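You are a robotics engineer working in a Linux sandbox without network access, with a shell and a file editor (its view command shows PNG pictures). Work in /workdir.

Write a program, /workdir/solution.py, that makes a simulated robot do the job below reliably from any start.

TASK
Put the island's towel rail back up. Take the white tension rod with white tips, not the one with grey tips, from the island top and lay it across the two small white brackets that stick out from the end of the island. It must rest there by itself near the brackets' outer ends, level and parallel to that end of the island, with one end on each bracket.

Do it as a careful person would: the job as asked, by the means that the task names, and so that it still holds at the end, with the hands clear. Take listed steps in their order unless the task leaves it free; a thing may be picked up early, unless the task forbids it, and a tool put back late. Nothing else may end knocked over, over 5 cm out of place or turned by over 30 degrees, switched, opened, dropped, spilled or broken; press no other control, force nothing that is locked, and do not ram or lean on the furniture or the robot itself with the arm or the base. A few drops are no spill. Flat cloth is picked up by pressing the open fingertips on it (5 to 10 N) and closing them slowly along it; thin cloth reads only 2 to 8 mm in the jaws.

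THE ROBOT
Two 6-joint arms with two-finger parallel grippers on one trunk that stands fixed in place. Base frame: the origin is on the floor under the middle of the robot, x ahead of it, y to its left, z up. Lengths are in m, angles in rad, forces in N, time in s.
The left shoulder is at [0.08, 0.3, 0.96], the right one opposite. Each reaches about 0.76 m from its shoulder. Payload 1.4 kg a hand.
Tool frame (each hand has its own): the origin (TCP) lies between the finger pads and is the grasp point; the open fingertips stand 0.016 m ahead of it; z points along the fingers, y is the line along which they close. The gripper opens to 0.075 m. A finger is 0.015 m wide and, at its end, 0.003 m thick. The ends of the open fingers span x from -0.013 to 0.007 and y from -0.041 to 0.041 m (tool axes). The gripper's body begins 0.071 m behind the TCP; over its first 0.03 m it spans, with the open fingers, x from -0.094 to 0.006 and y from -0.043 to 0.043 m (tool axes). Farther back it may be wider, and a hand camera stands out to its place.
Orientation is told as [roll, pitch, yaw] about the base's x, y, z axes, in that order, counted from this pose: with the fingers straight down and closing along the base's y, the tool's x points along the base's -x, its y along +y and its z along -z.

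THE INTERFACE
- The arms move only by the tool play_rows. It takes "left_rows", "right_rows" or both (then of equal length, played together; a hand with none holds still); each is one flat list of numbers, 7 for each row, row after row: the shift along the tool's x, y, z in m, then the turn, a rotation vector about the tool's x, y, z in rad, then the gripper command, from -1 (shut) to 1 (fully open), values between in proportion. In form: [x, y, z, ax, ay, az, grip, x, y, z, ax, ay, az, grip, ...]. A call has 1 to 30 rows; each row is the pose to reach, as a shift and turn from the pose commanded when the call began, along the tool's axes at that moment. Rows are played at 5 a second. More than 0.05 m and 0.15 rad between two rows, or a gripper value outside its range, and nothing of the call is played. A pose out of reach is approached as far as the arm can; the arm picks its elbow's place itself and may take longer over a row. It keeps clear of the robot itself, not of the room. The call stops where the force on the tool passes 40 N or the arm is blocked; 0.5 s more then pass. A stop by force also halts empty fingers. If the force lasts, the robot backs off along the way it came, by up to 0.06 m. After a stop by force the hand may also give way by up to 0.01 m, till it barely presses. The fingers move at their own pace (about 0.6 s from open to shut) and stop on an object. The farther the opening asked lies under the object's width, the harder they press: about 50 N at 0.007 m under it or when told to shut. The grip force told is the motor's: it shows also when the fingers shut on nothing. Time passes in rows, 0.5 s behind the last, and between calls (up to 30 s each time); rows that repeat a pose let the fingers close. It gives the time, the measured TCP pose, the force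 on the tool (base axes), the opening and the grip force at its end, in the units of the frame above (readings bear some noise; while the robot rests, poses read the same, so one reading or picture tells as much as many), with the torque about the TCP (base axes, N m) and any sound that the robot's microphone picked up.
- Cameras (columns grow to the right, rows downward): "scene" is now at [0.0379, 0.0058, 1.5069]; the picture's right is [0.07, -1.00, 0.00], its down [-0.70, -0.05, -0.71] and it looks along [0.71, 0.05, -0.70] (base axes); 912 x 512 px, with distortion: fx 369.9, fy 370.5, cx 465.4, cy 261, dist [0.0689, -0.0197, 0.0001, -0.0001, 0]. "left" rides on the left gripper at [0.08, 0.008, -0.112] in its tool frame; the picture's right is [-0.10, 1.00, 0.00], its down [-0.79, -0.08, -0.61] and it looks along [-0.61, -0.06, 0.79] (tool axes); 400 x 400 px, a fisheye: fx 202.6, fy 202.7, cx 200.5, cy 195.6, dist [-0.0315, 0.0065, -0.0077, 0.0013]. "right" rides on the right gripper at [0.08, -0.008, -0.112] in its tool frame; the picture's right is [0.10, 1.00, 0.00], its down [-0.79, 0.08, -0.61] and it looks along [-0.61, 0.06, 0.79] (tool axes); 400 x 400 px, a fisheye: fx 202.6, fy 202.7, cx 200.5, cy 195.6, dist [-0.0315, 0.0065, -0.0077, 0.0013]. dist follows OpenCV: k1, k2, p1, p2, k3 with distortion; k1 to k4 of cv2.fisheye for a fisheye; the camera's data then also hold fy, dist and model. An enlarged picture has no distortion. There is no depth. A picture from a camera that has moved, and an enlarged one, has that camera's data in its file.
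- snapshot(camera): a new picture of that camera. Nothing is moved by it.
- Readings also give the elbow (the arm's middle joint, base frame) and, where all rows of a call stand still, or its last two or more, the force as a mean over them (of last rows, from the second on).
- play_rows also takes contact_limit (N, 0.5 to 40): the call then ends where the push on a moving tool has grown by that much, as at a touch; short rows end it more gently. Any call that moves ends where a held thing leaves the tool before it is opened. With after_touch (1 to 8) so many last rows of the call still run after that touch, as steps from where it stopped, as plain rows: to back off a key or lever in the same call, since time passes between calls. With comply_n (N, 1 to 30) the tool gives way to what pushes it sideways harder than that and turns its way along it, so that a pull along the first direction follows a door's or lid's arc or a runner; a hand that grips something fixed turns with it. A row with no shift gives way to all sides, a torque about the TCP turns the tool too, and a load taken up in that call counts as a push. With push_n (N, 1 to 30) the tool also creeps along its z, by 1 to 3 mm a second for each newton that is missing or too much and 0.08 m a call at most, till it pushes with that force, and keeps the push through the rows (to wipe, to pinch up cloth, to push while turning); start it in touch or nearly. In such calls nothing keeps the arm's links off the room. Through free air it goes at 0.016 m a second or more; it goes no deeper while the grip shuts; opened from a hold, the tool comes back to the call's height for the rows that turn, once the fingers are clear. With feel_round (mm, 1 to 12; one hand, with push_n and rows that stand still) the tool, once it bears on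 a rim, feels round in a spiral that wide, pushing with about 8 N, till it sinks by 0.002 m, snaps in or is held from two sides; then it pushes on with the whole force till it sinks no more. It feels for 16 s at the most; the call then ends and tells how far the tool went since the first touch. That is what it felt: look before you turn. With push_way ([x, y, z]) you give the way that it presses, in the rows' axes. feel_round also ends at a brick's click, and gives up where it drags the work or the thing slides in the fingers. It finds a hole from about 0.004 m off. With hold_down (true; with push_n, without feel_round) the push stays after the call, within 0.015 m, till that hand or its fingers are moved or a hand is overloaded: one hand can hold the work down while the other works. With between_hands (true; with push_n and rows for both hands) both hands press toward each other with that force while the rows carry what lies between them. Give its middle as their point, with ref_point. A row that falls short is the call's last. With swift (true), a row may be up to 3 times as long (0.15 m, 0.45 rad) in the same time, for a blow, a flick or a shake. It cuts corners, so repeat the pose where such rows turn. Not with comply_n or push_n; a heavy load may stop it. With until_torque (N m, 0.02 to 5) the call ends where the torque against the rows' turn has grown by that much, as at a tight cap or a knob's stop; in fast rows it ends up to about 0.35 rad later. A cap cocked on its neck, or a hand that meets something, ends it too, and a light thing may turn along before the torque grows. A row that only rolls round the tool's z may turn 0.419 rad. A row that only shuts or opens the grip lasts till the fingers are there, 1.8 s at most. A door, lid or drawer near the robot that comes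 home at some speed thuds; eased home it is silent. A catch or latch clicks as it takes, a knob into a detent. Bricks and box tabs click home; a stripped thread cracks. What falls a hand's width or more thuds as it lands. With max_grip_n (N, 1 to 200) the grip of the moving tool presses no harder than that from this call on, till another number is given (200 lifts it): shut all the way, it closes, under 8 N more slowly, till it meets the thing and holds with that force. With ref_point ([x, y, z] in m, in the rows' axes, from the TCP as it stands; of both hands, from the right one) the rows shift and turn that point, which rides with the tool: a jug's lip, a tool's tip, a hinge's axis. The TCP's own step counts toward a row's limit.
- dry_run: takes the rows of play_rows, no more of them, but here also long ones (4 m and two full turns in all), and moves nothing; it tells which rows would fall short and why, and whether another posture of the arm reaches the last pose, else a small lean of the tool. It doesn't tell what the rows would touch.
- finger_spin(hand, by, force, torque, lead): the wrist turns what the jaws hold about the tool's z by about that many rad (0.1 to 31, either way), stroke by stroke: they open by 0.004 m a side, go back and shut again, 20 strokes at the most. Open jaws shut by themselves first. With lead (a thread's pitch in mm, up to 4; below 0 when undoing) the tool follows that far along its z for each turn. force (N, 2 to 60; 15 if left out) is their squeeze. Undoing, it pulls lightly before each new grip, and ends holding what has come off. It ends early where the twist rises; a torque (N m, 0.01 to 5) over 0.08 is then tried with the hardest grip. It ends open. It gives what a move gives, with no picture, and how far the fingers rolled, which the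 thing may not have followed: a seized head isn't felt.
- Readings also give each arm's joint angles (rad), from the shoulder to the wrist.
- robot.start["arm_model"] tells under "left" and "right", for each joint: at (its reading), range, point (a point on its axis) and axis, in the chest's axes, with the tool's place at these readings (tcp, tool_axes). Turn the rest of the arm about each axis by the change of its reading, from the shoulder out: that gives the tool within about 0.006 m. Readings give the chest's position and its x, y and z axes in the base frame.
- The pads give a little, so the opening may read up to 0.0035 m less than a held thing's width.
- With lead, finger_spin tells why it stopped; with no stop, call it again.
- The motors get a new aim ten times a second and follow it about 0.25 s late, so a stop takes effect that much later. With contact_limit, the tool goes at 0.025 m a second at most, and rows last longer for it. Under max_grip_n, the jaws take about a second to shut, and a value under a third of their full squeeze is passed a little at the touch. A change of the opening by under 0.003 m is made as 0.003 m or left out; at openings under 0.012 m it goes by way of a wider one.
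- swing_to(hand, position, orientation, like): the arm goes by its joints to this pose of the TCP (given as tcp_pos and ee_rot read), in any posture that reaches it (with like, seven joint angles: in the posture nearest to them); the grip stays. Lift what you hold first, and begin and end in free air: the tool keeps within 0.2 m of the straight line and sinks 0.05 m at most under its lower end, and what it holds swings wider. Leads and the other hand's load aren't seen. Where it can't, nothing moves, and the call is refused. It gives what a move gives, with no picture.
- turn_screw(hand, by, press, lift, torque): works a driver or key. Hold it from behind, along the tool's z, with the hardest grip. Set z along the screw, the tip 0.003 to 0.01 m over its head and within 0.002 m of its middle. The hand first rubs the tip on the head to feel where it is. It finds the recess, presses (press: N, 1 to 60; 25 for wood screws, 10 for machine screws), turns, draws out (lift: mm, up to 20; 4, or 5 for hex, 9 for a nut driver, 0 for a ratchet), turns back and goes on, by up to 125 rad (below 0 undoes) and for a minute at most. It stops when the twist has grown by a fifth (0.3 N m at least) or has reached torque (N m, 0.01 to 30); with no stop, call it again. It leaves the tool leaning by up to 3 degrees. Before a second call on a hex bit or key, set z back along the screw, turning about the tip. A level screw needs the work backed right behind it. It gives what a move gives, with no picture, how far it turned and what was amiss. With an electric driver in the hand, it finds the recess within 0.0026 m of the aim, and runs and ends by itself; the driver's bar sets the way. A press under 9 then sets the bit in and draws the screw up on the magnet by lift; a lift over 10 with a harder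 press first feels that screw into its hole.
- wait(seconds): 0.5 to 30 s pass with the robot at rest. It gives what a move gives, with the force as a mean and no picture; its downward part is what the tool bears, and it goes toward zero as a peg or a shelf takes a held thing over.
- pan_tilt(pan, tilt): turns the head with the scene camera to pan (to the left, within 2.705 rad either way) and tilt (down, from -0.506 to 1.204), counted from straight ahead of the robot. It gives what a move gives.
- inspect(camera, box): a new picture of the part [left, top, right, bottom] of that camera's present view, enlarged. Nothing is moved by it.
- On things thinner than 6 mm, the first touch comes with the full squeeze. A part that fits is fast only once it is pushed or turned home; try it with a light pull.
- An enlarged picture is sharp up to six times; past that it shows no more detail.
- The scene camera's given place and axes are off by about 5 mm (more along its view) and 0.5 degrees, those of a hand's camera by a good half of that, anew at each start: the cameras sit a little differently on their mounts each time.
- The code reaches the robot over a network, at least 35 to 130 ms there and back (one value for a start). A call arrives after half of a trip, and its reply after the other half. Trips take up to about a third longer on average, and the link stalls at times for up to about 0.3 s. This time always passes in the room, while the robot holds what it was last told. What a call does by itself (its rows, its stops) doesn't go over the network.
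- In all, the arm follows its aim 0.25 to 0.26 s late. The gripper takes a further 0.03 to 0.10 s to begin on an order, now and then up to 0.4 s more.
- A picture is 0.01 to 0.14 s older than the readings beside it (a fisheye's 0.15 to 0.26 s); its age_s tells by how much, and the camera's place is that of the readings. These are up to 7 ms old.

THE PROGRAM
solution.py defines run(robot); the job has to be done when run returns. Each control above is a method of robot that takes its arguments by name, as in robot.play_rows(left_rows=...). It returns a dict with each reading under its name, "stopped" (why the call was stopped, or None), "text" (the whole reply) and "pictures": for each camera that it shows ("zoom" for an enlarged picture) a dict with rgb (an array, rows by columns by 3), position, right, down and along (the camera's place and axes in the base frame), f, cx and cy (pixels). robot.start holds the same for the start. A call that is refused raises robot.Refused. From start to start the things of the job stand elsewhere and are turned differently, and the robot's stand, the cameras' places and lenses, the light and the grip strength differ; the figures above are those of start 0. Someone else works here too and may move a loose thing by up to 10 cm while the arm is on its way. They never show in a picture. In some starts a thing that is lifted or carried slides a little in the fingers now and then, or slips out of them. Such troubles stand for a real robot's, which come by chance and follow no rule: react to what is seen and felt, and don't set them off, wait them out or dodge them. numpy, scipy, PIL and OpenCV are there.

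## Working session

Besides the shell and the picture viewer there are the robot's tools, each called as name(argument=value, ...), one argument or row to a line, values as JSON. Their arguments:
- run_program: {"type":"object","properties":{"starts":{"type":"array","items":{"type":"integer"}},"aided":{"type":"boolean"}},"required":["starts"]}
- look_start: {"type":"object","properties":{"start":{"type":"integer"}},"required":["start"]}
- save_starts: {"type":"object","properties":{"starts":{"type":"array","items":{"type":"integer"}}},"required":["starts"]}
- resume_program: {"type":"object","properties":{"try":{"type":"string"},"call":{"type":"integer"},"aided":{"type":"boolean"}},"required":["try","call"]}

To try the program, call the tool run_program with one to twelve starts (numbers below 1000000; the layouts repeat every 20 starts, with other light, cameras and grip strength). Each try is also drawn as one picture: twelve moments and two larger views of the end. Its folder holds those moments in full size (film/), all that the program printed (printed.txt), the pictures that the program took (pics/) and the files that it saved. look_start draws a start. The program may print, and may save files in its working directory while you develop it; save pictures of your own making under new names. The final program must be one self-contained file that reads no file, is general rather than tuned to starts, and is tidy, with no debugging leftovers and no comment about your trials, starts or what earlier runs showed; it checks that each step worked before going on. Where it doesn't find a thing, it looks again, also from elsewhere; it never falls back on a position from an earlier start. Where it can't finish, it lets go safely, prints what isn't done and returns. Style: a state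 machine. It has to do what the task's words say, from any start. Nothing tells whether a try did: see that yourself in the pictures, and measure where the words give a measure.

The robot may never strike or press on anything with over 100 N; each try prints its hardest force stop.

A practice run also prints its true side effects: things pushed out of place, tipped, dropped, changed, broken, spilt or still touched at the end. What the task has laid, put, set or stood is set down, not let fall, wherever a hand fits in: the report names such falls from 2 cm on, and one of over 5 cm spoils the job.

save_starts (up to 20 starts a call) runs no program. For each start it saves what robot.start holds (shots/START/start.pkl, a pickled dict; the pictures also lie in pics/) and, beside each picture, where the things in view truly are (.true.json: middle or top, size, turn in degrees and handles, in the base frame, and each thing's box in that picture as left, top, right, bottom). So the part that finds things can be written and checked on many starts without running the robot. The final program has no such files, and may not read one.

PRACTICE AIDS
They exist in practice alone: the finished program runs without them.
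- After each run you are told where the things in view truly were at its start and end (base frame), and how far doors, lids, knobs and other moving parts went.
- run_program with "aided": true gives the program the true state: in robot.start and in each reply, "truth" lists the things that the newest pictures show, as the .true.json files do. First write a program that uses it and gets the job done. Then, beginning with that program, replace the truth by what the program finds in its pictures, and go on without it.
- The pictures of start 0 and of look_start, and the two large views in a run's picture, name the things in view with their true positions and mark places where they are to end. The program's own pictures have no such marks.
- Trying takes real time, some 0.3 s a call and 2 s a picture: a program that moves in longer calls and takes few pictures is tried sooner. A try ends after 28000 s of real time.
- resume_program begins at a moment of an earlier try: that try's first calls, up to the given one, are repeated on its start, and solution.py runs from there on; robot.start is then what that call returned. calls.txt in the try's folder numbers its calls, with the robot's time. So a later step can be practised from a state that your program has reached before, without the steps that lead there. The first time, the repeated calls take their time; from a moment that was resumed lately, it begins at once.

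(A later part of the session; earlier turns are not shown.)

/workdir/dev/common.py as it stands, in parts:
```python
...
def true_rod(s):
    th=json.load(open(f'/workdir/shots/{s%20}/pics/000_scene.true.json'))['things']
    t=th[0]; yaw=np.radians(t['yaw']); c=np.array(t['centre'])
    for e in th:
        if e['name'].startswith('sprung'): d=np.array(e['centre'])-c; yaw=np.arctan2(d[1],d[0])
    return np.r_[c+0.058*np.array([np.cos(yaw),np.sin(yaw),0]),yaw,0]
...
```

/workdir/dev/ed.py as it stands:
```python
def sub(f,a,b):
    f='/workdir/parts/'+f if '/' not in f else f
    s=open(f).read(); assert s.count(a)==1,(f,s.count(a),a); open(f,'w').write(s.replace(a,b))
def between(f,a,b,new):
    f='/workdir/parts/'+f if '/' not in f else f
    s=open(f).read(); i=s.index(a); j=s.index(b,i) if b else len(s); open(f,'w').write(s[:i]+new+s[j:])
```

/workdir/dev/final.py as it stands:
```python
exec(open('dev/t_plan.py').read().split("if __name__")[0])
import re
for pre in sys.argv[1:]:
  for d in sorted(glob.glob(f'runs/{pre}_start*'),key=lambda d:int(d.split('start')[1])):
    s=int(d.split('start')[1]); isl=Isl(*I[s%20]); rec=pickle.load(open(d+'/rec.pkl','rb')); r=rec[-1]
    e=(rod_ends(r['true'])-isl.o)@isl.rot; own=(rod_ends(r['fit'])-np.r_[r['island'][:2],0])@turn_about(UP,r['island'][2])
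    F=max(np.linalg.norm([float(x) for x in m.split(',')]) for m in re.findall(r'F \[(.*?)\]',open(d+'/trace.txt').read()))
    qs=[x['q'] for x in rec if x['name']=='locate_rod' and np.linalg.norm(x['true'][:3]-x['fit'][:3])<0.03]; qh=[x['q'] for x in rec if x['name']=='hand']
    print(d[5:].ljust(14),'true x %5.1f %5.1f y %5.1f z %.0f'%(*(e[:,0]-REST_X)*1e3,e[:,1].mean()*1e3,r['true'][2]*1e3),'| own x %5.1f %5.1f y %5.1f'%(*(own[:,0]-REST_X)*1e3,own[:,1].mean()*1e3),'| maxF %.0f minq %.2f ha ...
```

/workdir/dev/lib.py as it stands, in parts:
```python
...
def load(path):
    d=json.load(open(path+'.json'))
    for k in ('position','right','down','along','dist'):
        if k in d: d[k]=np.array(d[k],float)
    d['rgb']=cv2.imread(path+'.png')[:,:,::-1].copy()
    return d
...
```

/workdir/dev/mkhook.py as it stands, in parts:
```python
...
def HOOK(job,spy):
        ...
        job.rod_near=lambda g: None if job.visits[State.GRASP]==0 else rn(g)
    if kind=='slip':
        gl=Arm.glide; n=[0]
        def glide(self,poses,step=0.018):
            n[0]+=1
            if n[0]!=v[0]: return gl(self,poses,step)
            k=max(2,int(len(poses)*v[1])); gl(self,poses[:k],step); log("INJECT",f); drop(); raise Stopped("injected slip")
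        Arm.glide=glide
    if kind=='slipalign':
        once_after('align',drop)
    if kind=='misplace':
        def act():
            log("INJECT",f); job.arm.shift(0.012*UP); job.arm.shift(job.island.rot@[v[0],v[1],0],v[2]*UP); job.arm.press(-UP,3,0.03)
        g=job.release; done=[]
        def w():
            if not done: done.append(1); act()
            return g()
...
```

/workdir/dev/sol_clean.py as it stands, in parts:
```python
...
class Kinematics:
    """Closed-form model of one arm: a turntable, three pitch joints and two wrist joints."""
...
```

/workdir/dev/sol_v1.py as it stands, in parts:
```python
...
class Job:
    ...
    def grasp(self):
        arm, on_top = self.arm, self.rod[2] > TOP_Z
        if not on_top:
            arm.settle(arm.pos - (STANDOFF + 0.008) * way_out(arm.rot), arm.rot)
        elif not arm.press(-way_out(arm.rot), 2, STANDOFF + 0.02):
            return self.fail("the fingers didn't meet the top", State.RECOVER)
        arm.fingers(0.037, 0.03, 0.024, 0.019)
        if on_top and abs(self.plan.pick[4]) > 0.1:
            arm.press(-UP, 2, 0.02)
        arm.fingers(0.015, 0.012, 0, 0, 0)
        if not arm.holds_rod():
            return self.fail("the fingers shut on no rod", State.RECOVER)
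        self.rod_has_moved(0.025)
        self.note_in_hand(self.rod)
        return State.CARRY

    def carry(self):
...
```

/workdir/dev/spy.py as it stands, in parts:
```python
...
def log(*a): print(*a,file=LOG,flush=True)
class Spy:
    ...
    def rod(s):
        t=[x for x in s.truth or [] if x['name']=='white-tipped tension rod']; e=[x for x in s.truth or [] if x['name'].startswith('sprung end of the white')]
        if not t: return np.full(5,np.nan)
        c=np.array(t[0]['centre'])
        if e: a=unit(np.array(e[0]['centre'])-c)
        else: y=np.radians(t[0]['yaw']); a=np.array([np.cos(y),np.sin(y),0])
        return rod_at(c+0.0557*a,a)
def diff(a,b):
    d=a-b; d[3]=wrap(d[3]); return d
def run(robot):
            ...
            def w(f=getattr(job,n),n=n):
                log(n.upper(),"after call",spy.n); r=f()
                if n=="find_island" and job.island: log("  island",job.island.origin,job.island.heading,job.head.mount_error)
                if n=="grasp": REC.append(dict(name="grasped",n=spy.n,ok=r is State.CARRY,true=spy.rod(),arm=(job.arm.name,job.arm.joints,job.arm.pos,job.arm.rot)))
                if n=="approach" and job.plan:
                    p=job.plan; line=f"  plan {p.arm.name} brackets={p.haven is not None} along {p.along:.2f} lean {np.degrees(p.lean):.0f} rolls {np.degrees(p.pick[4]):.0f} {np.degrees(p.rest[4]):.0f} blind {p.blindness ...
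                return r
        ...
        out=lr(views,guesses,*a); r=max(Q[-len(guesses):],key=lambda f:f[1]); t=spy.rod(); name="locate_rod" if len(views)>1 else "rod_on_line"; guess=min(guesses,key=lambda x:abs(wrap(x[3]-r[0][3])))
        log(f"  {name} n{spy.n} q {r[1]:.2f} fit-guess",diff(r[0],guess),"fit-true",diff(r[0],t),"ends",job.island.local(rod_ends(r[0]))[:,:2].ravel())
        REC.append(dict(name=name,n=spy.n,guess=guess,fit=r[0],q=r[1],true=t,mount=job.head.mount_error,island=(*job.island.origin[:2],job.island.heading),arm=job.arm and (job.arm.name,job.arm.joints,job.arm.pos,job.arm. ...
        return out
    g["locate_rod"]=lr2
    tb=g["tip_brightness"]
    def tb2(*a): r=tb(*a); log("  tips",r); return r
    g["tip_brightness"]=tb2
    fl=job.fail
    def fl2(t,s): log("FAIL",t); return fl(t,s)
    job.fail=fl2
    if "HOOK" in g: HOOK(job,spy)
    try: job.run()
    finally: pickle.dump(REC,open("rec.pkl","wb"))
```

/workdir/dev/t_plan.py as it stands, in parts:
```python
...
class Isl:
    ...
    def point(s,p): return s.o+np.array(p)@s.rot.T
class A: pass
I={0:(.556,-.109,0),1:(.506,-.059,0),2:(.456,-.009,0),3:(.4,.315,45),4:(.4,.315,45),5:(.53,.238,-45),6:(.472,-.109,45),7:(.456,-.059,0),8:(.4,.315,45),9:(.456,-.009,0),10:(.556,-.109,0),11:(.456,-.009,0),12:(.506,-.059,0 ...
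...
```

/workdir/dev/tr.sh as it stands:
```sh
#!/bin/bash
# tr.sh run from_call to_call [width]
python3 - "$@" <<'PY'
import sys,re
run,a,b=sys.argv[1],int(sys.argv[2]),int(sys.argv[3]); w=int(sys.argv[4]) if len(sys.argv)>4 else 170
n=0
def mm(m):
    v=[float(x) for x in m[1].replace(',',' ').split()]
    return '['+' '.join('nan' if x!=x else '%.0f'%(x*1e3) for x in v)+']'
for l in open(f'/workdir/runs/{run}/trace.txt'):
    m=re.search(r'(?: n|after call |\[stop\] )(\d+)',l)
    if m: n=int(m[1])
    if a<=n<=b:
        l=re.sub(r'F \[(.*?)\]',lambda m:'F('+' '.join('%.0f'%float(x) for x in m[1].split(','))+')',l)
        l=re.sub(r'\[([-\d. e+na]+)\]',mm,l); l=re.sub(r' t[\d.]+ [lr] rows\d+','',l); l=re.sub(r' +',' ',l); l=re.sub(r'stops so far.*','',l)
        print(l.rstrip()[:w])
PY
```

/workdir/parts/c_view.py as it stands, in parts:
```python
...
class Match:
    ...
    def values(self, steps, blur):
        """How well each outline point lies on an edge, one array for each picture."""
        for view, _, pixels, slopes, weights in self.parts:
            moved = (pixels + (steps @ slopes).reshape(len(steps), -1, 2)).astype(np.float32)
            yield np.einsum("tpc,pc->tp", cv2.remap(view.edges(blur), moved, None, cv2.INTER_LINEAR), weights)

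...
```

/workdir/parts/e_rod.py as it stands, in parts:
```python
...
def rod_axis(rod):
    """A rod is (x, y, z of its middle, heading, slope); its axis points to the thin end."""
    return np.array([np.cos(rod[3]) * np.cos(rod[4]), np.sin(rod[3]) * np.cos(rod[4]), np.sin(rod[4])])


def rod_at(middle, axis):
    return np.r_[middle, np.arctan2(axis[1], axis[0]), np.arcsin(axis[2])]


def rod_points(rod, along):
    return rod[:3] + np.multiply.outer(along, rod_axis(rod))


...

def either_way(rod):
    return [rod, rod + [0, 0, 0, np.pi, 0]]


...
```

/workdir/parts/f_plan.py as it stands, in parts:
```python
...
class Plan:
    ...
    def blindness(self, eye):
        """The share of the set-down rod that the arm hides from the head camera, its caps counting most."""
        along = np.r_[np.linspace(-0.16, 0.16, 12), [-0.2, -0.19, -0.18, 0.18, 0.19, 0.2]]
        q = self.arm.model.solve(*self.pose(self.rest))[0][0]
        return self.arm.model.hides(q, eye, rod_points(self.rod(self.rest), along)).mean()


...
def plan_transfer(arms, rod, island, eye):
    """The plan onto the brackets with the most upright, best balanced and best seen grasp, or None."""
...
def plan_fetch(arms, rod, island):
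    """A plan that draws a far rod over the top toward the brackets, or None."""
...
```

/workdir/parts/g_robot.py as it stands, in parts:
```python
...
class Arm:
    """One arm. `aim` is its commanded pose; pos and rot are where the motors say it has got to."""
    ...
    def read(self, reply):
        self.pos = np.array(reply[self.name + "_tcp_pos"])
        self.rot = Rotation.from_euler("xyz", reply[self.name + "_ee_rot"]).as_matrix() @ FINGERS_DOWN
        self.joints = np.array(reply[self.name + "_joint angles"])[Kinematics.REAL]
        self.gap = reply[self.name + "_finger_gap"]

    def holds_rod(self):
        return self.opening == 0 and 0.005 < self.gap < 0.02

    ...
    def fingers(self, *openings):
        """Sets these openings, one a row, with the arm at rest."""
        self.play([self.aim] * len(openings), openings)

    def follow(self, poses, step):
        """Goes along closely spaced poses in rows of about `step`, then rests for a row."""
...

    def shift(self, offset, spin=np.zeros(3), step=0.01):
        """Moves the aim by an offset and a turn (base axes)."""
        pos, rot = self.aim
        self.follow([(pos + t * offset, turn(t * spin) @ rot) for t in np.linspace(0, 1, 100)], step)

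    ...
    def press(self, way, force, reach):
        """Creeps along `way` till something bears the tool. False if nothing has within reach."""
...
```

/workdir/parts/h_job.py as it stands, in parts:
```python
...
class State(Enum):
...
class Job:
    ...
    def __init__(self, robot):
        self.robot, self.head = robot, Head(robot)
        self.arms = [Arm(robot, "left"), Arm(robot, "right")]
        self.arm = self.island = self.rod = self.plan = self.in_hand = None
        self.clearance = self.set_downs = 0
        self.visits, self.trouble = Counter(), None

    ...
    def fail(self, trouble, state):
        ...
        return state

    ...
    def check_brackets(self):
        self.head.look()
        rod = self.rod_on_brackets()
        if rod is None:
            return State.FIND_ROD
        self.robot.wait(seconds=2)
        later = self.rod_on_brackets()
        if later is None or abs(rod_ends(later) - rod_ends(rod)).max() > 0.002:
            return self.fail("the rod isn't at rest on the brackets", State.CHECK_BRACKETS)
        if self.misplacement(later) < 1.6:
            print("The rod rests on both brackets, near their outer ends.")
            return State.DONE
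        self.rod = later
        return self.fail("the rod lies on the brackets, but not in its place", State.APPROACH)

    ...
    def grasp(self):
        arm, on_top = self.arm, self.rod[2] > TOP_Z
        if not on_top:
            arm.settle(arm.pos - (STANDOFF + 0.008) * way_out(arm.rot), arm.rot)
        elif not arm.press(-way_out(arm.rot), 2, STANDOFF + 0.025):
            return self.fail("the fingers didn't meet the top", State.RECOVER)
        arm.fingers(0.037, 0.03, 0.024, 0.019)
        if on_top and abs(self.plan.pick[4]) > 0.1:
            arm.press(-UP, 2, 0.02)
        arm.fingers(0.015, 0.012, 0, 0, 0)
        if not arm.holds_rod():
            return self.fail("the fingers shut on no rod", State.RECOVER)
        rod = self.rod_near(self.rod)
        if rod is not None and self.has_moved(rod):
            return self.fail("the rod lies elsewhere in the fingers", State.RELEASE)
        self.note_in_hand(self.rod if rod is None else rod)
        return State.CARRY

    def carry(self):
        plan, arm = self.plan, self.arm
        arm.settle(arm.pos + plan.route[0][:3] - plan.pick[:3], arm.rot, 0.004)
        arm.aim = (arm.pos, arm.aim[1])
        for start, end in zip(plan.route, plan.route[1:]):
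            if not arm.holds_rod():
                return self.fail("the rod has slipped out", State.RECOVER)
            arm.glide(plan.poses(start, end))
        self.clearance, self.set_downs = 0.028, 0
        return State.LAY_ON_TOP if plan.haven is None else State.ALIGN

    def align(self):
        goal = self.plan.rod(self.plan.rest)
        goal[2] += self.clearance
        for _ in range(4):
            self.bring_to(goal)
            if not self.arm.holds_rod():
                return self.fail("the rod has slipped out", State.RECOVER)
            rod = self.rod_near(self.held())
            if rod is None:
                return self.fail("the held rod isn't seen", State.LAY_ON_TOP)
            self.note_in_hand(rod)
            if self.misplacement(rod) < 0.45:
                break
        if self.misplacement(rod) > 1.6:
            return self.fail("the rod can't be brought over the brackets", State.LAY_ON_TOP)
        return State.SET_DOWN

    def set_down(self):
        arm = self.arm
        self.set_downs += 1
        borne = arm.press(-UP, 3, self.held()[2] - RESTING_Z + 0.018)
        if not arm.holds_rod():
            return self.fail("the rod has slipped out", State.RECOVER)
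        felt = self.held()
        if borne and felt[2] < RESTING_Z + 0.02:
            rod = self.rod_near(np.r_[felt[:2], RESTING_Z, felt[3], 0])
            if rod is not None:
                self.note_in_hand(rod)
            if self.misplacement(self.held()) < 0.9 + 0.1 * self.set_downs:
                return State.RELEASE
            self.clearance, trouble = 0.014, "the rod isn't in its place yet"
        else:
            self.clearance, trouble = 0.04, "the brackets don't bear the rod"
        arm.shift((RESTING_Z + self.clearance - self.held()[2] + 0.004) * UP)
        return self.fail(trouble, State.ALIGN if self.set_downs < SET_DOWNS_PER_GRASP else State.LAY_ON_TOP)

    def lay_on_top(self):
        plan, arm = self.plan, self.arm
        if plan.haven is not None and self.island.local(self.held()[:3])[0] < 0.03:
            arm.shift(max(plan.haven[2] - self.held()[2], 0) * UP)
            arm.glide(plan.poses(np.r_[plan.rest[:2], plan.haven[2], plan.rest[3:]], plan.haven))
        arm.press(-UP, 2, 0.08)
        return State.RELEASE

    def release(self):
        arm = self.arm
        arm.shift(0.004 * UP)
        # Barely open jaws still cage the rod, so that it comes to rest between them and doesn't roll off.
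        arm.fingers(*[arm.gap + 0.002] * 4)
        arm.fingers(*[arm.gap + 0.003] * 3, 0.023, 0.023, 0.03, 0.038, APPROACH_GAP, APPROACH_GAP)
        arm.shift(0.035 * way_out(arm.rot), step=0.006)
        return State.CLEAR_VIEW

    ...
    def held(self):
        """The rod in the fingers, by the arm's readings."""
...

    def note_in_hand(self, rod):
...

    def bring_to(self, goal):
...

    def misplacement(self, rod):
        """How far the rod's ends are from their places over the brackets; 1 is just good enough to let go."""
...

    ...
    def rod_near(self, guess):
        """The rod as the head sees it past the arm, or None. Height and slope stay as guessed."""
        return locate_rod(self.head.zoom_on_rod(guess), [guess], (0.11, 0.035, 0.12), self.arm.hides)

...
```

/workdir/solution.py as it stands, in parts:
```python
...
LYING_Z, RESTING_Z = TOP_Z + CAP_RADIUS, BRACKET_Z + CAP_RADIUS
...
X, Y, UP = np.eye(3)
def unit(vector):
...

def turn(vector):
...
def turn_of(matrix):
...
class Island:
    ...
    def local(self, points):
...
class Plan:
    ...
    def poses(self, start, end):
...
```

```bash
cd /workdir && python3 - <<'EOF'
exec(open('/workdir/dev/ed.py').read())
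sub('e_rod.py','def either_way(rod):','''def tilt_to_match(guess, seen, pivot, eye):
    """The held rod that looks like `seen` from the eye.

    One camera can't tell a turn from a tilt; between flat pads a rod tilts far more easily than it turns.
    """
    normal, axis = np.cross(seen[:3] - eye, rod_axis(seen)), rod_axis(guess)
    ways = np.array([np.cross(UP, axis), 2.5 * UP])
    effects = ways @ normal
    axis = unit(axis - (axis @ normal) * (effects @ ways) / (effects @ effects))
    along = (pivot - seen[:3]) @ rod_axis(seen)
    return rod_at(rod_points(seen, along) - along * axis, axis)


def either_way(rod):''')
between('g_robot.py','    def glide(','    def shift(','''    def glide(self, poses):
        """Follows closely spaced poses, merging into them from the present aim but keeping a little extra height."""
        offset, spin = self.aim[0] - poses[0][0], turn_of(self.aim[1] @ poses[0][1].T)
        extra = np.clip(offset[2], 0, 0.015) * UP
        self.follow([(pos + extra + share * (offset - extra), turn(share * spin) @ rot)
                     for share, (pos, rot) in zip(np.linspace(1, 0, len(poses)), poses)], 0.018)

''')
between('h_job.py','    def align(self):','    def set_down(self):','''    def align(self):
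        arm, goal = self.arm, self.plan.rod(self.plan.rest)
        goal[2] += self.clearance
        for moves in range(5):
            if not arm.holds_rod():
                return self.fail("the rod has slipped out", State.RECOVER)
            seen = self.rod_near(self.held())
            if seen is not None:
                self.note_in_hand(tilt_to_match(self.held(), seen, arm.pos, self.head.eye))
                if moves and self.misplacement(self.held()) < 0.5 and abs(self.held()[4]) < 0.02:
                    break
            elif moves:
                return self.fail("the held rod isn't seen", State.LAY_ON_TOP)
            self.bring_to(goal)
            if self.misplacement(self.held()) > 1.6:
                return self.fail("the rod can't be brought over the brackets", State.LAY_ON_TOP)
        return State.SET_DOWN

''')
between('h_job.py','    def lay_on_top(self):','    def release(self):','''    def lay_on_top(self):
        plan, arm = self.plan, self.arm
        if plan.haven is not None and self.island.local(self.held()[:3])[0] < 0.02:
            above = np.r_[plan.rest[:2], plan.haven[2], plan.rest[3:]]
            arm.glide(plan.poses(above, above))
            arm.glide(plan.poses(above, plan.haven))
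        arm.shift(min(LYING_Z + 0.015 - self.held()[2], 0) * UP)
        arm.press(-UP, 2, 0.04)
        if self.held()[2] > LYING_Z + 0.02:
            return self.fail("the rod isn't down on the top", State.LAY_ON_TOP)
        return State.RELEASE

''')
sub('h_job.py','''        arm = self.arm
        if arm and arm.holds_rod():
            return State.LAY_ON_TOP
''','''        arm = self.arm
        if arm and arm.holds_rod():
            arm.fingers(0, 0, 0)
        if arm and arm.holds_rod():
            return State.LAY_ON_TOP
''')
sub('h_job.py','''        arm.fingers(0.015, 0.012, 0, 0, 0)
''','''        self.note_in_hand(self.rod)
        arm.fingers(0.015, 0.012, 0, 0, 0)
''')
sub('h_job.py','''        self.note_in_hand(self.rod if rod is None else rod)
        return State.CARRY
''','''        self.note_in_hand(self.rod if rod is None else rod)
        self.was_set_down = False
        return State.CARRY
''')
sub('h_job.py','''0.9 + 0.1 * self.set_downs:
                return State.RELEASE
''','''0.9 + 0.1 * self.set_downs:
                self.was_set_down = True
                return State.RELEASE
''')
sub('h_job.py','''        self.clearance = self.set_downs = 0
''','''        self.clearance, self.set_downs, self.was_set_down = 0, 0, False
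''')
sub('h_job.py','''        if self.misplacement(later) < 1.6:
''','''        if self.was_set_down and self.misplacement(later) < 1.6:
''')
sub('h_job.py','"the rod lies on the brackets, but not in its place"','"the rod lies on the brackets, but not where it was put"')
sub('h_job.py','(0.11, 0.035, 0.12), self.arm.hides','(0.11, 0.035, 0.2), self.arm.hides')
sub('h_job.py','self.clearance, self.set_downs = 0.028, 0','self.clearance, self.set_downs = 0.03, 0')
s=open('dev/spy.py').read()
s=s.replace('''                if n=="find_island" and''','''                if n in("set_down","lay_on_top","align"): log("  held",n,job.held(),"err",diff(job.held(),spy.rod()),"mis %.2f"%job.misplacement(job.held()))
                if n=="find_island" and''')
s=s.replace('''    fl=job.fail''','''    pr=Arm.press
    def pr2(self,way,force,reach):
        r=pr(self,way,force,reach)
        if self.holds_rod(): log("  pressed",r,"felt z %.4f true z %.4f"%(job.held()[2],spy.rod()[2]))
        return r
    Arm.press=pr2
    fl=job.fail''')
open('dev/spy.py','w').write(s)
s=open('dev/mkhook.py').read()
s=s.replace("def glide(self,poses,step=0.018)","def glide(self,poses)").replace("gl(self,poses,step)","gl(self,poses)").replace("gl(self,poses[:k],step)","gl(self,poses[:k])")
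s=s.replace("    if kind=='slipalign':","""    if kind=='layback':
        g2=job.set_down; done2=[]
        def w2():
            if not done2: done2.append(1); log("INJECT",f); return State.LAY_ON_TOP
            return g2()
        job.set_down=w2
    if kind=='slipalign':""")
open('dev/mkhook.py','w').write(s)
EOF
python3 dev/mkhook.py 2:tilt,-0.14,-0.02,-0.003 0:tilt,0.2,0.02,0.003 5:tilt,-0.14,0.015,0 15:tilt,0.14,-0.02,0 14:tilt,0.14,0.02,0 3:tilt,-0.2,0.0,0 11:slip,2,0.8 10:layback 4:layback 13:layback 17:layback 8:misplace,0.04,-0.005,-0.08 && bash dev/build.sh dev/spy.py dev/hook.py && wc -l solution.py
```

```text
1180 solution.py
```

run_program(
  starts=[62,80,85,95,94,83,71,90,84,93,97,88],
  aided=true,
)

```text
start 62: the program ran to its end; ended at 96 s after 82 calls; force stops 0; side effects: none; picture: runs/023_start62/film.png
truly, at the start (base frame, m): white-tipped tension rod middle [0.645, 0.088, 0.93], turned 128.0 degrees; sprung end of the white-tipped tension rod middle [0.529, 0.237, 0.93], slid to -0.0 (shut 0.0, open 0.05)
truly, at the end (base frame, m): white-tipped tension rod middle [0.385, -0.066, 0.885], turned 90.0 degrees
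truly, parts that move: sprung end of the white-tipped tension rod slides from 0 (shut) to 50 (open) mm: -0 at the start, -0 to -0 on the way, -0 at the end; right island drawer slides from 0 (shut) to 300 (open) mm: 0 at the start, 0 to 0 on the way, 0 at the end
FAULT tilt,-0.14,-0.02,-0.003
  plan left brackets=True along 0.02 lean 35 rolls 10 0 blind 0.17
the rod isn't in its place yet; next: ALIGN
The rod rests on both brackets, near their outer ends.

start 80: the program ran to its end; ended at 82 s after 68 calls; force stops 0; side effects: none; picture: runs/023_start80/film.png
truly, at the start (base frame, m): white-tipped tension rod middle [0.588, -0.046, 0.93], turned 81.0 degrees; sprung end of the white-tipped tension rod middle [0.618, 0.14, 0.93], slid to -0.0 (shut 0.0, open 0.05)
truly, at the end (base frame, m): white-tipped tension rod middle [0.487, -0.167, 0.885], turned 91.0 degrees
truly, parts that move: sprung end of the white-tipped tension rod slides from 0 (shut) to 50 (open) mm: -0 at the start, -0 to -0 on the way, -0 at the end; right island drawer slides from 0 (shut) to 300 (open) mm: 0 at the start, 0 to 0 on the way, 0 at the end
FAULT tilt,0.2,0.02,0.003
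  plan right brackets=True along -0.08 lean 35 rolls -18 0 blind 0.22
The rod rests on both brackets, near their outer ends.

start 85: the program ran to its end; ended at 98 s after 83 calls; force stops 0; side effects: none; picture: runs/023_start85/film.png
truly, at the start (base frame, m): white-tipped tension rod middle [0.466, 0.008, 0.93], turned -1.0 degrees; sprung end of the white-tipped tension rod middle [0.655, 0.005, 0.93], slid to -0.0 (shut 0.0, open 0.05)
truly, at the end (base frame, m): white-tipped tension rod middle [0.437, 0.251, 0.885], turned 45.0 degrees
truly, parts that move: sprung end of the white-tipped tension rod slides from 0 (shut) to 50 (open) mm: -0 at the start, -0 to -0 on the way, -0 at the end
FAULT tilt,-0.14,0.015,0
  plan left brackets=True along -0.02 lean 25 rolls -12 8 blind 0.50
the rod isn't in its place yet; next: ALIGN
The rod rests on both brackets, near their outer ends.

start 95: the program ran to its end; ended at 197 s after 190 calls; force stops 0; side effects: none; picture: runs/023_start95/film.png
truly, at the start (base frame, m): white-tipped tension rod middle [0.56, -0.041, 0.93], turned 1.0 degrees
truly, at the end (base frame, m): white-tipped tension rod middle [0.436, 0.181, 0.885], turned 45.0 degrees
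truly, parts that move: sprung end of the white-tipped tension rod slides from 0 (shut) to 50 (open) mm: -0 at the start, -0 to -0 on the way, -0 at the end
FAULT tilt,0.14,-0.02,0
  plan right brackets=True along -0.10 lean 35 rolls 0 8 blind 0.22
the rod isn't in its place yet; next: ALIGN
the rod isn't in its place yet; next: ALIGN
the rod isn't in its place yet; next: ALIGN
the rod isn't in its place yet; next: LAY_ON_TOP
  plan right brackets=True along -0.10 lean 35 rolls -10 8 blind 0.22
The rod rests on both brackets, near their outer ends.

start 94: the program ran to its end; ended at 89 s after 68 calls; force stops 0; side effects: none; picture: runs/023_start94/film.png
truly, at the start (base frame, m): white-tipped tension rod middle [0.697, 0.353, 0.93], turned -120.0 degrees; sprung end of the white-tipped tension rod middle [0.604, 0.19, 0.93], slid to -0.0 (shut 0.0, open 0.05)
truly, at the end (base frame, m): white-tipped tension rod middle [0.421, 0.259, 0.885], turned 134.0 degrees; sprung end of the white-tipped tension rod middle [0.29, 0.394, 0.885], slid to -0.0 (shut 0.0, open 0.05)
truly, parts that move: sprung end of the white-tipped tension rod slides from 0 (shut) to 50 (open) mm: -0 at the start, -0 to -0 on the way, -0 at the end; right island drawer slides from 0 (shut) to 300 (open) mm: 0 at the start, 0 to 0 on the way, 0 at the end
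FAULT tilt,0.14,0.02,0
  plan left brackets=True along 0.04 lean 35 rolls -22 0 blind 0.17
The rod rests on both brackets, near their outer ends.

start 83: the program ran to its end; ended at 85 s after 81 calls; force stops 0; side effects: none; picture: runs/023_start83/film.png
truly, at the start (base frame, m): white-tipped tension rod middle [0.431, 0.487, 0.93], turned -64.0 degrees; right island drawer middle [0.573, 0.6, 0.784], slid to 0.0 (shut 0.0, open 0.3); sprung end of the white-tipped tension rod middle [0.513, 0.318, 0.93], slid to -0.0 (shut 0.0, open 0.05)
truly, at the end (base frame, m): white-tipped tension rod middle [0.311, 0.305, 0.885], turned -45.0 degrees
truly, parts that move: right island drawer slides from 0 (shut) to 300 (open) mm: 0 at the start, 0 to 0 on the way, 0 at the end; sprung end of the white-tipped tension rod slides from 0 (shut) to 50 (open) mm: -0 at the start, -0 to -0 on the way, -0 at the end
FAULT tilt,-0.2,0.0,0
  plan left brackets=True along -0.02 lean 15 rolls 2 0 blind 0.11
the rod isn't in its place yet; next: ALIGN
The rod rests on both brackets, near their outer ends.

start 71: the program ran to its end; ended at 114 s after 93 calls; force stops 0; side effects: none; picture: runs/023_start71/film.png
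truly, at the start (base frame, m): white-tipped tension rod middle [0.588, -0.076, 0.93], turned -118.0 degrees; sprung end of the white-tipped tension rod middle [0.499, -0.242, 0.93], slid to -0.0 (shut 0.0, open 0.05)
truly, at the end (base frame, m): white-tipped tension rod middle [0.384, 0.045, 0.885], turned -90.0 degrees
truly, parts that move: sprung end of the white-tipped tension rod slides from 0 (shut) to 50 (open) mm: -0 at the start, -0 to -0 on the way, -0 at the end; right island drawer slides from 0 (shut) to 300 (open) mm: 0 at the start, 0 to 0 on the way, 0 at the end
FAULT slip,2,0.8
  plan right brackets=True along 0.00 lean 35 rolls -2 0 blind 0.17
a move was cut short (injected slip); next: RECOVER
the rod lies on the brackets, but not where it was put; next: APPROACH
  plan left brackets=True along -0.04 lean 10 rolls 0 0 blind 0.11
The rod rests on both brackets, near their outer ends.

start 90: the program ran to its end; ended at 154 s after 114 calls; force stops 0; side effects: none; picture: runs/023_start90/film.png
truly, at the start (base frame, m): white-tipped tension rod middle [0.654, -0.094, 0.93], turned -134.0 degrees; sprung end of the white-tipped tension rod middle [0.522, -0.229, 0.93], slid to -0.0 (shut 0.0, open 0.05)
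truly, at the end (base frame, m): white-tipped tension rod middle [0.48, -0.051, 0.885], turned -90.0 degrees
truly, parts that move: sprung end of the white-tipped tension rod slides from 0 (shut) to 50 (open) mm: -0 at the start, -0 to -0 on the way, -0 at the end; right island drawer slides from 0 (shut) to 300 (open) mm: 0 at the start, 0 to 0 on the way, 0 at the end
FAULT layback
  plan right brackets=True along 0.02 lean 35 rolls -10 0 blind 0.17
  plan right brackets=True along 0.02 lean 35 rolls -20 0 blind 0.17
The rod rests on both brackets, near their outer ends.

start 84: the program ran to its end; ended at 132 s after 108 calls; force stops 0; side effects: none; picture: runs/023_start84/film.png
truly, at the start (base frame, m): white-tipped tension rod middle [0.507, 0.53, 0.93], turned -56.0 degrees; sprung end of the white-tipped tension rod middle [0.613, 0.375, 0.93], slid to -0.0 (shut 0.0, open 0.05)
truly, at the end (base frame, m): white-tipped tension rod middle [0.311, 0.304, 0.885], turned -45.0 degrees
truly, parts that move: sprung end of the white-tipped tension rod slides from 0 (shut) to 50 (open) mm: -0 at the start, -0 to -0 on the way, -0 at the end; right island drawer slides from 0 (shut) to 300 (open) mm: 0 at the start, 0 to 0 on the way, 0 at the end
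FAULT layback
  plan left brackets=True along -0.02 lean 15 rolls 12 0 blind 0.11
  plan left brackets=True along -0.02 lean 15 rolls 0 0 blind 0.11
The rod rests on both brackets, near their outer ends.

start 93: the program ran to its end; ended at 128 s after 100 calls; force stops 0; side effects: none; picture: runs/023_start93/film.png
truly, at the start (base frame, m): white-tipped tension rod middle [0.591, 0.176, 0.929], turned -46.0 degrees; right island drawer middle [0.644, 0.176, 0.784], slid to 0.0 (shut 0.0, open 0.3); sprung end of the white-tipped tension rod middle [0.722, 0.041, 0.93], slid to -0.0 (shut 0.0, open 0.05)
truly, at the end (base frame, m): white-tipped tension rod middle [0.377, -0.124, 0.885], turned -45.0 degrees
truly, parts that move: right island drawer slides from 0 (shut) to 300 (open) mm: 0 at the start, 0 to 0 on the way, 0 at the end; sprung end of the white-tipped tension rod slides from 0 (shut) to 50 (open) mm: -0 at the start, -0 to -0 on the way, -0 at the end; sprung end of the grey-tipped tension rod slides from 0 (shut) to 50 (open) mm: -0 at the start, -0 to -0 on the way, -0 at the end
FAULT layback
  plan left brackets=True along -0.08 lean 30 rolls 0 -8 blind 0.17
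  plan left brackets=True along -0.06 lean 25 rolls 0 0 blind 0.22
The rod rests on both brackets, near their outer ends.

start 97: the program ran to its end; ended at 180 s after 143 calls; force stops 0; side effects: none; picture: runs/023_start97/film.png
truly, at the start (base frame, m): white-tipped tension rod middle [0.722, -0.114, 0.93], turned -175.0 degrees; sprung end of the white-tipped tension rod middle [0.535, -0.13, 0.93], slid to -0.0 (shut 0.0, open 0.05)
truly, at the end (base frame, m): white-tipped tension rod middle [0.434, -0.003, 0.885], turned -91.0 degrees
truly, parts that move: sprung end of the white-tipped tension rod slides from 0 (shut) to 50 (open) mm: -0 at the start, -0 to -0 on the way, -0 at the end; right island drawer slides from 0 (shut) to 300 (open) mm: 0 at the start, 0 to 0 on the way, 0 at the end
FAULT layback
  plan right brackets=False along 0.11 lean 30 rolls 0 0 blind 0.61
  plan right brackets=True along 0.02 lean 35 rolls 0 0 blind 0.17
  plan right brackets=True along 0.00 lean 30 rolls -12 0 blind 0.17
The rod rests on both brackets, near their outer ends.

start 88: the program ran to its end; ended at 133 s after 106 calls; force stops 0; side effects: none; picture: runs/023_start88/film.png
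truly, at the start (base frame, m): white-tipped tension rod middle [0.428, 0.506, 0.929], turned -45.0 degrees; right island drawer middle [0.573, 0.6, 0.784], slid to 0.0 (shut 0.0, open 0.3)
truly, at the end (base frame, m): white-tipped tension rod middle [0.309, 0.302, 0.885], turned -45.0 degrees
truly, parts that move: right island drawer slides from 0 (shut) to 300 (open) mm: 0 at the start, 0 to 0 on the way, 0 at the end; sprung end of the white-tipped tension rod slides from 0 (shut) to 50 (open) mm: -0 at the start, -0 to -0 on the way, -0 at the end
FAULT misplace,0.04,-0.005,-0.08
  plan left brackets=True along -0.02 lean 15 rolls 2 0 blind 0.11
the rod lies on the brackets, but not where it was put; next: APPROACH
  plan left brackets=True along -0.02 lean 15 rolls 0 0 blind 0.11
The rod rests on both brackets, near their outer ends.
```

```bash
cd /workdir; python3 dev/final.py 023; grep -h "pressed" runs/023_*/trace.txt | awk '{printf "%s %.0f/%.0f  ",$2,$5*1000,$8*1000} END{print ""}'; n=$(grep "^ALIGN" runs/023_start95/trace.txt | head -1 | awk '{print $4}'); bash dev/tr.sh 023_start95 $n $((n+62)) 125
```

```text
023_start62    true x   3.5   3.5 y  -1.3 z 885 | own x   4.1   2.1 y  -2.4 | maxF 11 minq 0.78 hand 1.25
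023_start71    true x   2.5   2.5 y  -1.7 z 885 | own x   0.9   3.3 y  -1.2 | maxF 9 minq 0.79 hand 1.07
023_start80    true x   8.0   1.0 y  -2.3 z 885 | own x   7.1  -0.9 y  -2.8 | maxF 14 minq 0.78 hand 1.26
023_start83    true x   4.5   4.5 y   0.2 z 885 | own x   2.7   4.7 y  -1.0 | maxF 9 minq 0.85 hand 1.26
023_start84    true x   3.8   3.8 y  -0.5 z 885 | own x   1.5   3.5 y  -2.4 | maxF 12 minq 0.80 hand 1.18
023_start85    true x  -0.5  -0.5 y  -0.9 z 885 | own x   0.5   1.3 y   1.4 | maxF 14 minq 0.67 hand 1.13
023_start88    true x   1.0   1.0 y  -0.5 z 885 | own x  -0.7  -0.7 y  -2.0 | maxF 9 minq 0.76 hand 1.05
023_start90    true x  -1.5  -1.5 y   2.3 z 885 | own x  -2.1  -2.9 y   2.4 | maxF 11 minq 0.78 hand 1.22
023_start93    true x  -3.3  -3.3 y   0.9 z 885 | own x  -2.1  -4.9 y  -0.6 | maxF 13 minq 0.81 hand 1.23
023_start94    true x  -1.9   4.1 y   1.2 z 885 | own x  -3.5   2.5 y  -1.0 | maxF 9 minq 0.72 hand 1.05
023_start95    true x  -1.9  -1.9 y  -0.9 z 885 | own x   0.1  -1.9 y   1.4 | maxF 14 minq 0.63 hand 1.09
023_start97    true x   5.0  -2.0 y   0.3 z 885 | own x   3.1  -2.9 y   0.4 | maxF 10 minq 0.66 hand 0.74
True 884/885  True 884/885  True 884/885  True 886/885  True 884/885  True 883/885  True 929/930  True 885/885  True 878/885  True 883/885  True 884/885  True 884/885  True 883/885  True 932/932  True 882/885  True 934/930  True 886/885  True 880/885  True 888/890  True 886/893  True 883/893  True 884/893  True 928/937  True 882/885  True 924/931  True 930/930  True 881/885  
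 n37 pos [417 144 954] F(6 6 2) gap 0.0109 rod [487 193 929 721 -69] | along -0.0858 near [11 -11 14] ax [-801 -64 596]
INJECT tilt,0.14,-0.02,0
ALIGN after call 37
 locate_rod n39 q 0.63 fit-guess [14 -6 -1 -62 0] fit-true [5 -14 -13 -63 -130] ends [-66 -218 -19 172]
 n40 pos [414 170 931] F(4 4 -0) gap 0.0109 rod [479 224 915 808 48] | along -0.0840 near [12 -13 15] ax [-804 -60 592]
 n41 pos [413 171 934] F(5 6 2) gap 0.0109 rod [479 227 919 819 64] | along -0.0843 near [12 -13 15] ax [-803 -62 593]
 n42 pos [413 172 936] F(-1 -2 -3) gap 0.0109 rod [478 228 922 819 69] | along -0.0842 near [12 -12 15] ax [-806 -61 589]
 locate_rod n44 q 0.78 fit-guess [2 4 0 17 0] fit-true [9 -5 -6 -24 -65] ends [-74 -196 -81 204]
 n45 pos [410 168 932] F(5 5 1) gap 0.0109 rod [475 224 918 819 69] | along -0.0840 near [11 -12 14] ax [-802 -63 594]
 n46 pos [410 167 934] F(4 5 -0) gap 0.0109 rod [476 222 922 816 80] | along -0.0842 near [11 -12 14] ax [-801 -58 596]
 locate_rod n48 q 0.69 fit-guess [-1 0 -0 4 0] fit-true [9 -6 -8 -30 -78] ends [-74 -201 -76 199]
 held align [485 217 913 784 -2] err [9 -6 -9 -31 -83] mis 0.21
SET_DOWN after call 48
 n49 push pos [410 168 926] F(4 4 1) gap 0.0109 rod [476 223 914 816 91] | along -0.0843 near [12 -12 15] ax [-804 -61 591]
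 n50 push pos [410 168 917] F(1 -1 0) gap 0.0109 rod [475 223 905 812 90] | along -0.0837 near [12 -12 14] ax [-803 -63 593]
 n51 push pos [410 168 914] F(2 3 1) gap 0.0109 rod [476 224 901 819 74] | along -0.0840 near [11 -12 13] ax [-788 -59 612]
 n52 push pos [410 169 910] F(3 5 4) gap 0.0111 rod [476 225 896 823 48] | along -0.0850 near [12 -12 13] ax [-768 -56 638]
 n53 push pos [410 169 908] F(4 7 2) gap 0.0113 rod [476 225 892 823 37] | along -0.0848 near [12 -13 13] ax [-760 -56 647]
 n54 push pos [410 169 907] F(4 5 4) gap 0.0114 rod [476 226 892 823 27] | along -0.0856 near [11 -12 12] ax [-753 -58 655]
 n55 push pos [410 169 907] F(4 4 4) gap 0.0114 rod [476 226 890 827 27] | along -0.0855 near [12 -12 13] ax [-752 -54 657]
 pressed True felt z 0.8876 true z 0.8905
 locate_rod n57 q 0.70 fit-guess [11 13 0 27 0] fit-true [20 6 -7 -18 -27] ends [-72 -183 -84 218]
 n58 pos [408 167 908] F(-3 -4 -3) gap 0.0114 rod [474 223 889 830 5] | along -0.0854 near [12 -12 13] ax [-747 -51 662]
FAIL the rod isn't in its place yet
 held set_down [493 229 882 808 -15] err [20 6 -7 -22 -20] mis 2.54
ALIGN after call 58
 locate_rod n60 q 0.70 fit-guess [-6 -5 0 2 0] fit-true [14 1 -7 -20 -20] ends [-72 -194 -84 206]
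 n61 pos [407 163 920] F(4 4 -0) gap 0.0114 rod [474 218 904 800 27] | along -0.0859 near [12 -12 13] ax [-751 -55 658]
 n62 pos [405 162 920] F(4 4 -1) gap 0.0114 rod [472 217 902 800 21] | along -0.0861 near [12 -12 13] ax [-750 -55 659]
 n63 pos [405 162 920] F(3 4 -0) gap 0.0114 rod [472 217 902 797 21] | along -0.0860 near [12 -12 13] ax [-750 -55 659]
 locate_rod n65 q 0.80 fit-guess [-4 -3 0 2 0] fit-true [10 -3 -6 -14 -27] ends [-74 -206 -75 195]
 n66 pos [407 165 927] F(-1 -3 -1) gap 0.0114 rod [475 220 910 793 42] | along -0.0856 near [13 -13 14] ax [-753 -54 656]
 n67 pos [407 165 926] F(-3 -4 -2) gap 0.0114 rod [475 220 911 789 37] | along -0.0864 near [12 -12 13] ax [-748 -60 660]
 n68 pos [408 167 926] F(-5 -6 -2) gap 0.0114 rod [476 222 911 793 37] | along -0.0862 near [12 -12 12] ax [-748 -54 661]
 locate_rod n70 q 0.78 fit-guess [1 0 0 2 0] fit-true [11 -3 -7 -14 -26] ends [-75 -198 -75 202]
 held align [487 219 904 778 9] err [11 -3 -8 -15 -28] mis 0.32
SET_DOWN after call 70
 n71 push pos [409 168 920] F(1 1 1) gap 0.0114 rod [476 223 905 793 42] | along -0.0854 near [12 -12 12] ax [-750 -55 659]
 n72 push pos [409 168 909] F(1 1 2) gap 0.0114 rod [477 224 894 789 43] | along -0.0862 near [12 -12 12] ax [-750 -58 659]
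 n73 push pos [409 169 909] F(3 3 3) gap 0.0114 rod [477 224 893 793 42] | along -0.0861 near [12 -12 13] ax [-750 -54 660]
 pressed True felt z 0.8863 true z 0.8934
 locate_rod n75 q 0.69 fit-guess [14 13 0 -2 0] fit-true [25 10 -10 -17 -42] ends [-75 -177 -74 223]
 n76 pos [408 167 912] F(-2 -4 -2) gap 0.0114 rod [475 222 894 793 27] | along -0.0857 near [13 -12 13] ax [-748 -55 662]
FAIL the rod isn't in its place yet
 held set_down [501 231 885 776 -13] err [26 10 -10 -16 -40] mis 3.71
ALIGN after call 76
 locate_rod n78 q 0.70 fit-guess [-14 -13 0 0 0] fit-true [12 -3 -9 -16 -40] ends [-75 -199 -74 202]
 n79 pos [408 166 913] F(3 4 -1) gap 0.0114 rod [475 222 896 793 27] | along -0.0860 near [13 -11 13] ax [-746 -54 664]
 n80 pos [407 165 921] F(4 5 -1) gap 0.0114 rod [474 220 904 793 27] | along -0.0856 near [13 -12 13] ax [-745 -57 665]
 locate_rod n82 q 0.71 fit-guess [3 3 -0 0 0] fit-true [15 0 -9 -14 -35] ends [-75 -196 -74 204]
 n83 pos [405 163 926] F(5 5 0) gap 0.0114 rod [472 218 909 793 32] | along -0.0856 near [13 -12 13] ax [-745 -58 665]
 n84 pos [403 161 923] F(4 4 -0) gap 0.0114 rod [471 216 906 797 42] | along -0.0853 near [13 -13 14] ax [-750 -52 660]
 locate_rod n86 q 0.72 fit-guess [9 8 -0 -2 0] fit-true [24 9 -9 -20 -42] ends [-74 -189 -73 212]
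 n87 pos [396 153 923] F(4 6 -1) gap 0.0114 rod [463 208 907 797 37] | along -0.0855 near [13 -12 13] ax [-747 -54 663]
 locate_rod n89 q 0.75 fit-guess [-13 -12 -0 0 0] fit-true [11 -3 -9 -18 -36] ends [-74 -218 -74 183]
 n90 pos [407 167 937] F(-4 -5 -2) gap 0.0114 rod [475 223 925 797 80] | along -0.0857 near [12 -12 13] ax [-748 -54 661]
 n91 pos [407 166 924] F(-4 -4 -1) gap 0.0114 rod [474 221 907 800 37] | along -0.0857 near [13 -12 13] ax [-748 -50 662]
 locate_rod n93 q 0.78 fit-guess [0 1 -0 2 0] fit-true [12 -3 -9 -20 -38] ends [-75 -200 -76 200]
 held align [485 218 898 780 -3] err [12 -3 -9 -21 -40] mis 0.10
SET_DOWN after call 93
 n94 push pos [407 167 918] F(2 2 1) gap 0.0114 rod [474 222 902 797 37] | along -0.0854 near [12 -12 13] ax [-747 -56 663]
 n95 push pos [407 167 908] F(-2 -3 2) gap 0.0114 rod [474 222 893 797 37] | along -0.0852 near [12 -11 13] ax [-746 -56 663]
 n96 push pos [407 167 908] F(2 2 4) gap 0.0114 rod [474 222 893 797 37] | along -0.0852 near [12 -12 12] ax [-746 -58 663]
 pressed True felt z 0.8828 true z 0.8931
 locate_rod n98 q 0.71 fit-guess [12 12 0 0 0] fit-true [24 9 -10 -14 -37] ends [-75 -182 -76 219]
 n99 pos [406 165 910] F(-3 -5 -2) gap 0.0114 rod [473 221 893 797 21] | along -0.0862 near [12 -11 13] ax [-744 -58 666]
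FAIL the rod isn't in its place yet
 held set_down [497 229 884 783 -12] err [24 8 -9 -14 -33] mis 2.91
ALIGN after call 99
```

```bash
cd /workdir && cat > dev/t_stands.py <<'EOF'
exec(open('dev/t_plan.py').read().split("if __name__")[0])
from multiprocessing import Pool
d=pickle.load(open('shots/0/start.pkl','rb')); arms=[]
for h in ('left','right'):
    a=A(); a.name=h; a.model=Kinematics(d['arm_model'][h],np.array(d['chest position'])); arms.append(a)
eye=np.array(d['pictures']['scene']['position'])
loc=[]
for s in range(20):
    i=Isl(*I[s]); r=true_rod(s); loc.append(np.r_[(r[:3]-i.o)@i.rot,r[3]-i.heading])
def one(job):
    st,k=job; isl=Isl(*st); l=loc[k]; rod=np.r_[isl.point(l[:3]),l[3]+isl.heading,0]
    for n in range(4):
        p=plan_transfer(arms,rod,isl,eye)
        if p: return n,p.blindness(eye)
        p=plan_fetch(arms,rod,isl)
        if not p: return -1,0
        rod=p.rod(p.rest)
    return -2,0
stands=sorted(set(I.values()))+[(.606,-.109,0),(.556,-.009,0),(.556,.091,0),(.506,-.209,0),(.406,-.059,0),(.507,-.144,45),(.437,-.144,45),(.47,.385,45),(.565,.203,-45),(.495,.273,-45),(.365,-.35,-45)]
with Pool(2) as p:
    for st in stands:
        R=p.map(one,[(st,k) for k in range(0,20,2)]); print(st,[r[0] for r in R],'blind max %.2f'%max(r[1] for r in R),flush=True)
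EOF
timeout 550 python3 dev/t_stands.py
```

```text
(0.4, 0.315, 45) [0, 0, 0, 0, 0, 0, 0, 0, 0, 0] blind max 0.17
(0.435, 0.35, 45) [0, 0, 0, 0, 0, 0, 0, 0, 1, 0] blind max 0.17
(0.456, -0.059, 0) [0, 0, 1, 0, 0, 0, 0, 0, 0, 0] blind max 0.22
(0.456, -0.009, 0) [0, 0, 1, 0, 0, 0, 0, 0, 0, 0] blind max 0.22
(0.472, -0.109, 45) [0, 0, 0, 0, 0, 0, 0, 1, 1, 0] blind max 0.50
(0.506, -0.059, 0) [0, 0, 1, 1, 1, 0, 0, 0, 0, 1] blind max 0.22
(0.506, -0.009, 0) [0, 0, 1, 1, 1, 0, 0, 0, 0, 0] blind max 0.22
(0.53, 0.167, -45) [0, -1, 1, 1, 1, 0, 0, 0, 0, 1] blind max 0.56
(0.53, 0.238, -45) [0, -1, 1, 1, 1, 0, 0, 0, 0, 1] blind max 0.56
(0.556, -0.109, 0) [0, 2, 2, -1, 1, 0, 0, 0, 0, 1] blind max 0.28
(0.606, -0.109, 0) [0, -2, -1, -1, -1, 0, 0, -2, 1, -2] blind max 0.33
(0.556, -0.009, 0) [0, 1, -1, 2, 1, 0, 0, 2, 0, 1] blind max 0.22
(0.556, 0.091, 0) [0, 1, -1, 1, 1, 1, 1, 2, 1, 0] blind max 0.28
(0.506, -0.209, 0) [0, 1, 1, 1, 1, 0, 0, 0, 0, 0] blind max 0.28
(0.406, -0.059, 0) [0, 0, 0, 0, 0, 0, 0, 0, 0, 0] blind max 0.22
(0.507, -0.144, 45) [0, 0, 0, 0, 0, 0, 0, 1, 1, 0] blind max 0.50
(0.437, -0.144, 45) [0, 0, 0, 0, 0, 0, 0, 0, 1, 0] blind max 0.56
(0.47, 0.385, 45) [0, 0, 1, 0, 0, 0, 0, 1, 1, 0] blind max 0.17
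(0.565, 0.203, -45) [0, -1, 1, -1, 1, 0, 0, 0, 0, 1] blind max 0.61
(0.495, 0.273, -45) [0, 1, 0, 1, 0, 0, 0, 0, 0, 0] blind max 0.50
(0.365, -0.35, -45) [0, 0, 0, 0, 0, 0, 0, 0, 0, 0] blind max 0.17<string>:132: RuntimeWarning: divide by zero encountered in scalar divide
```

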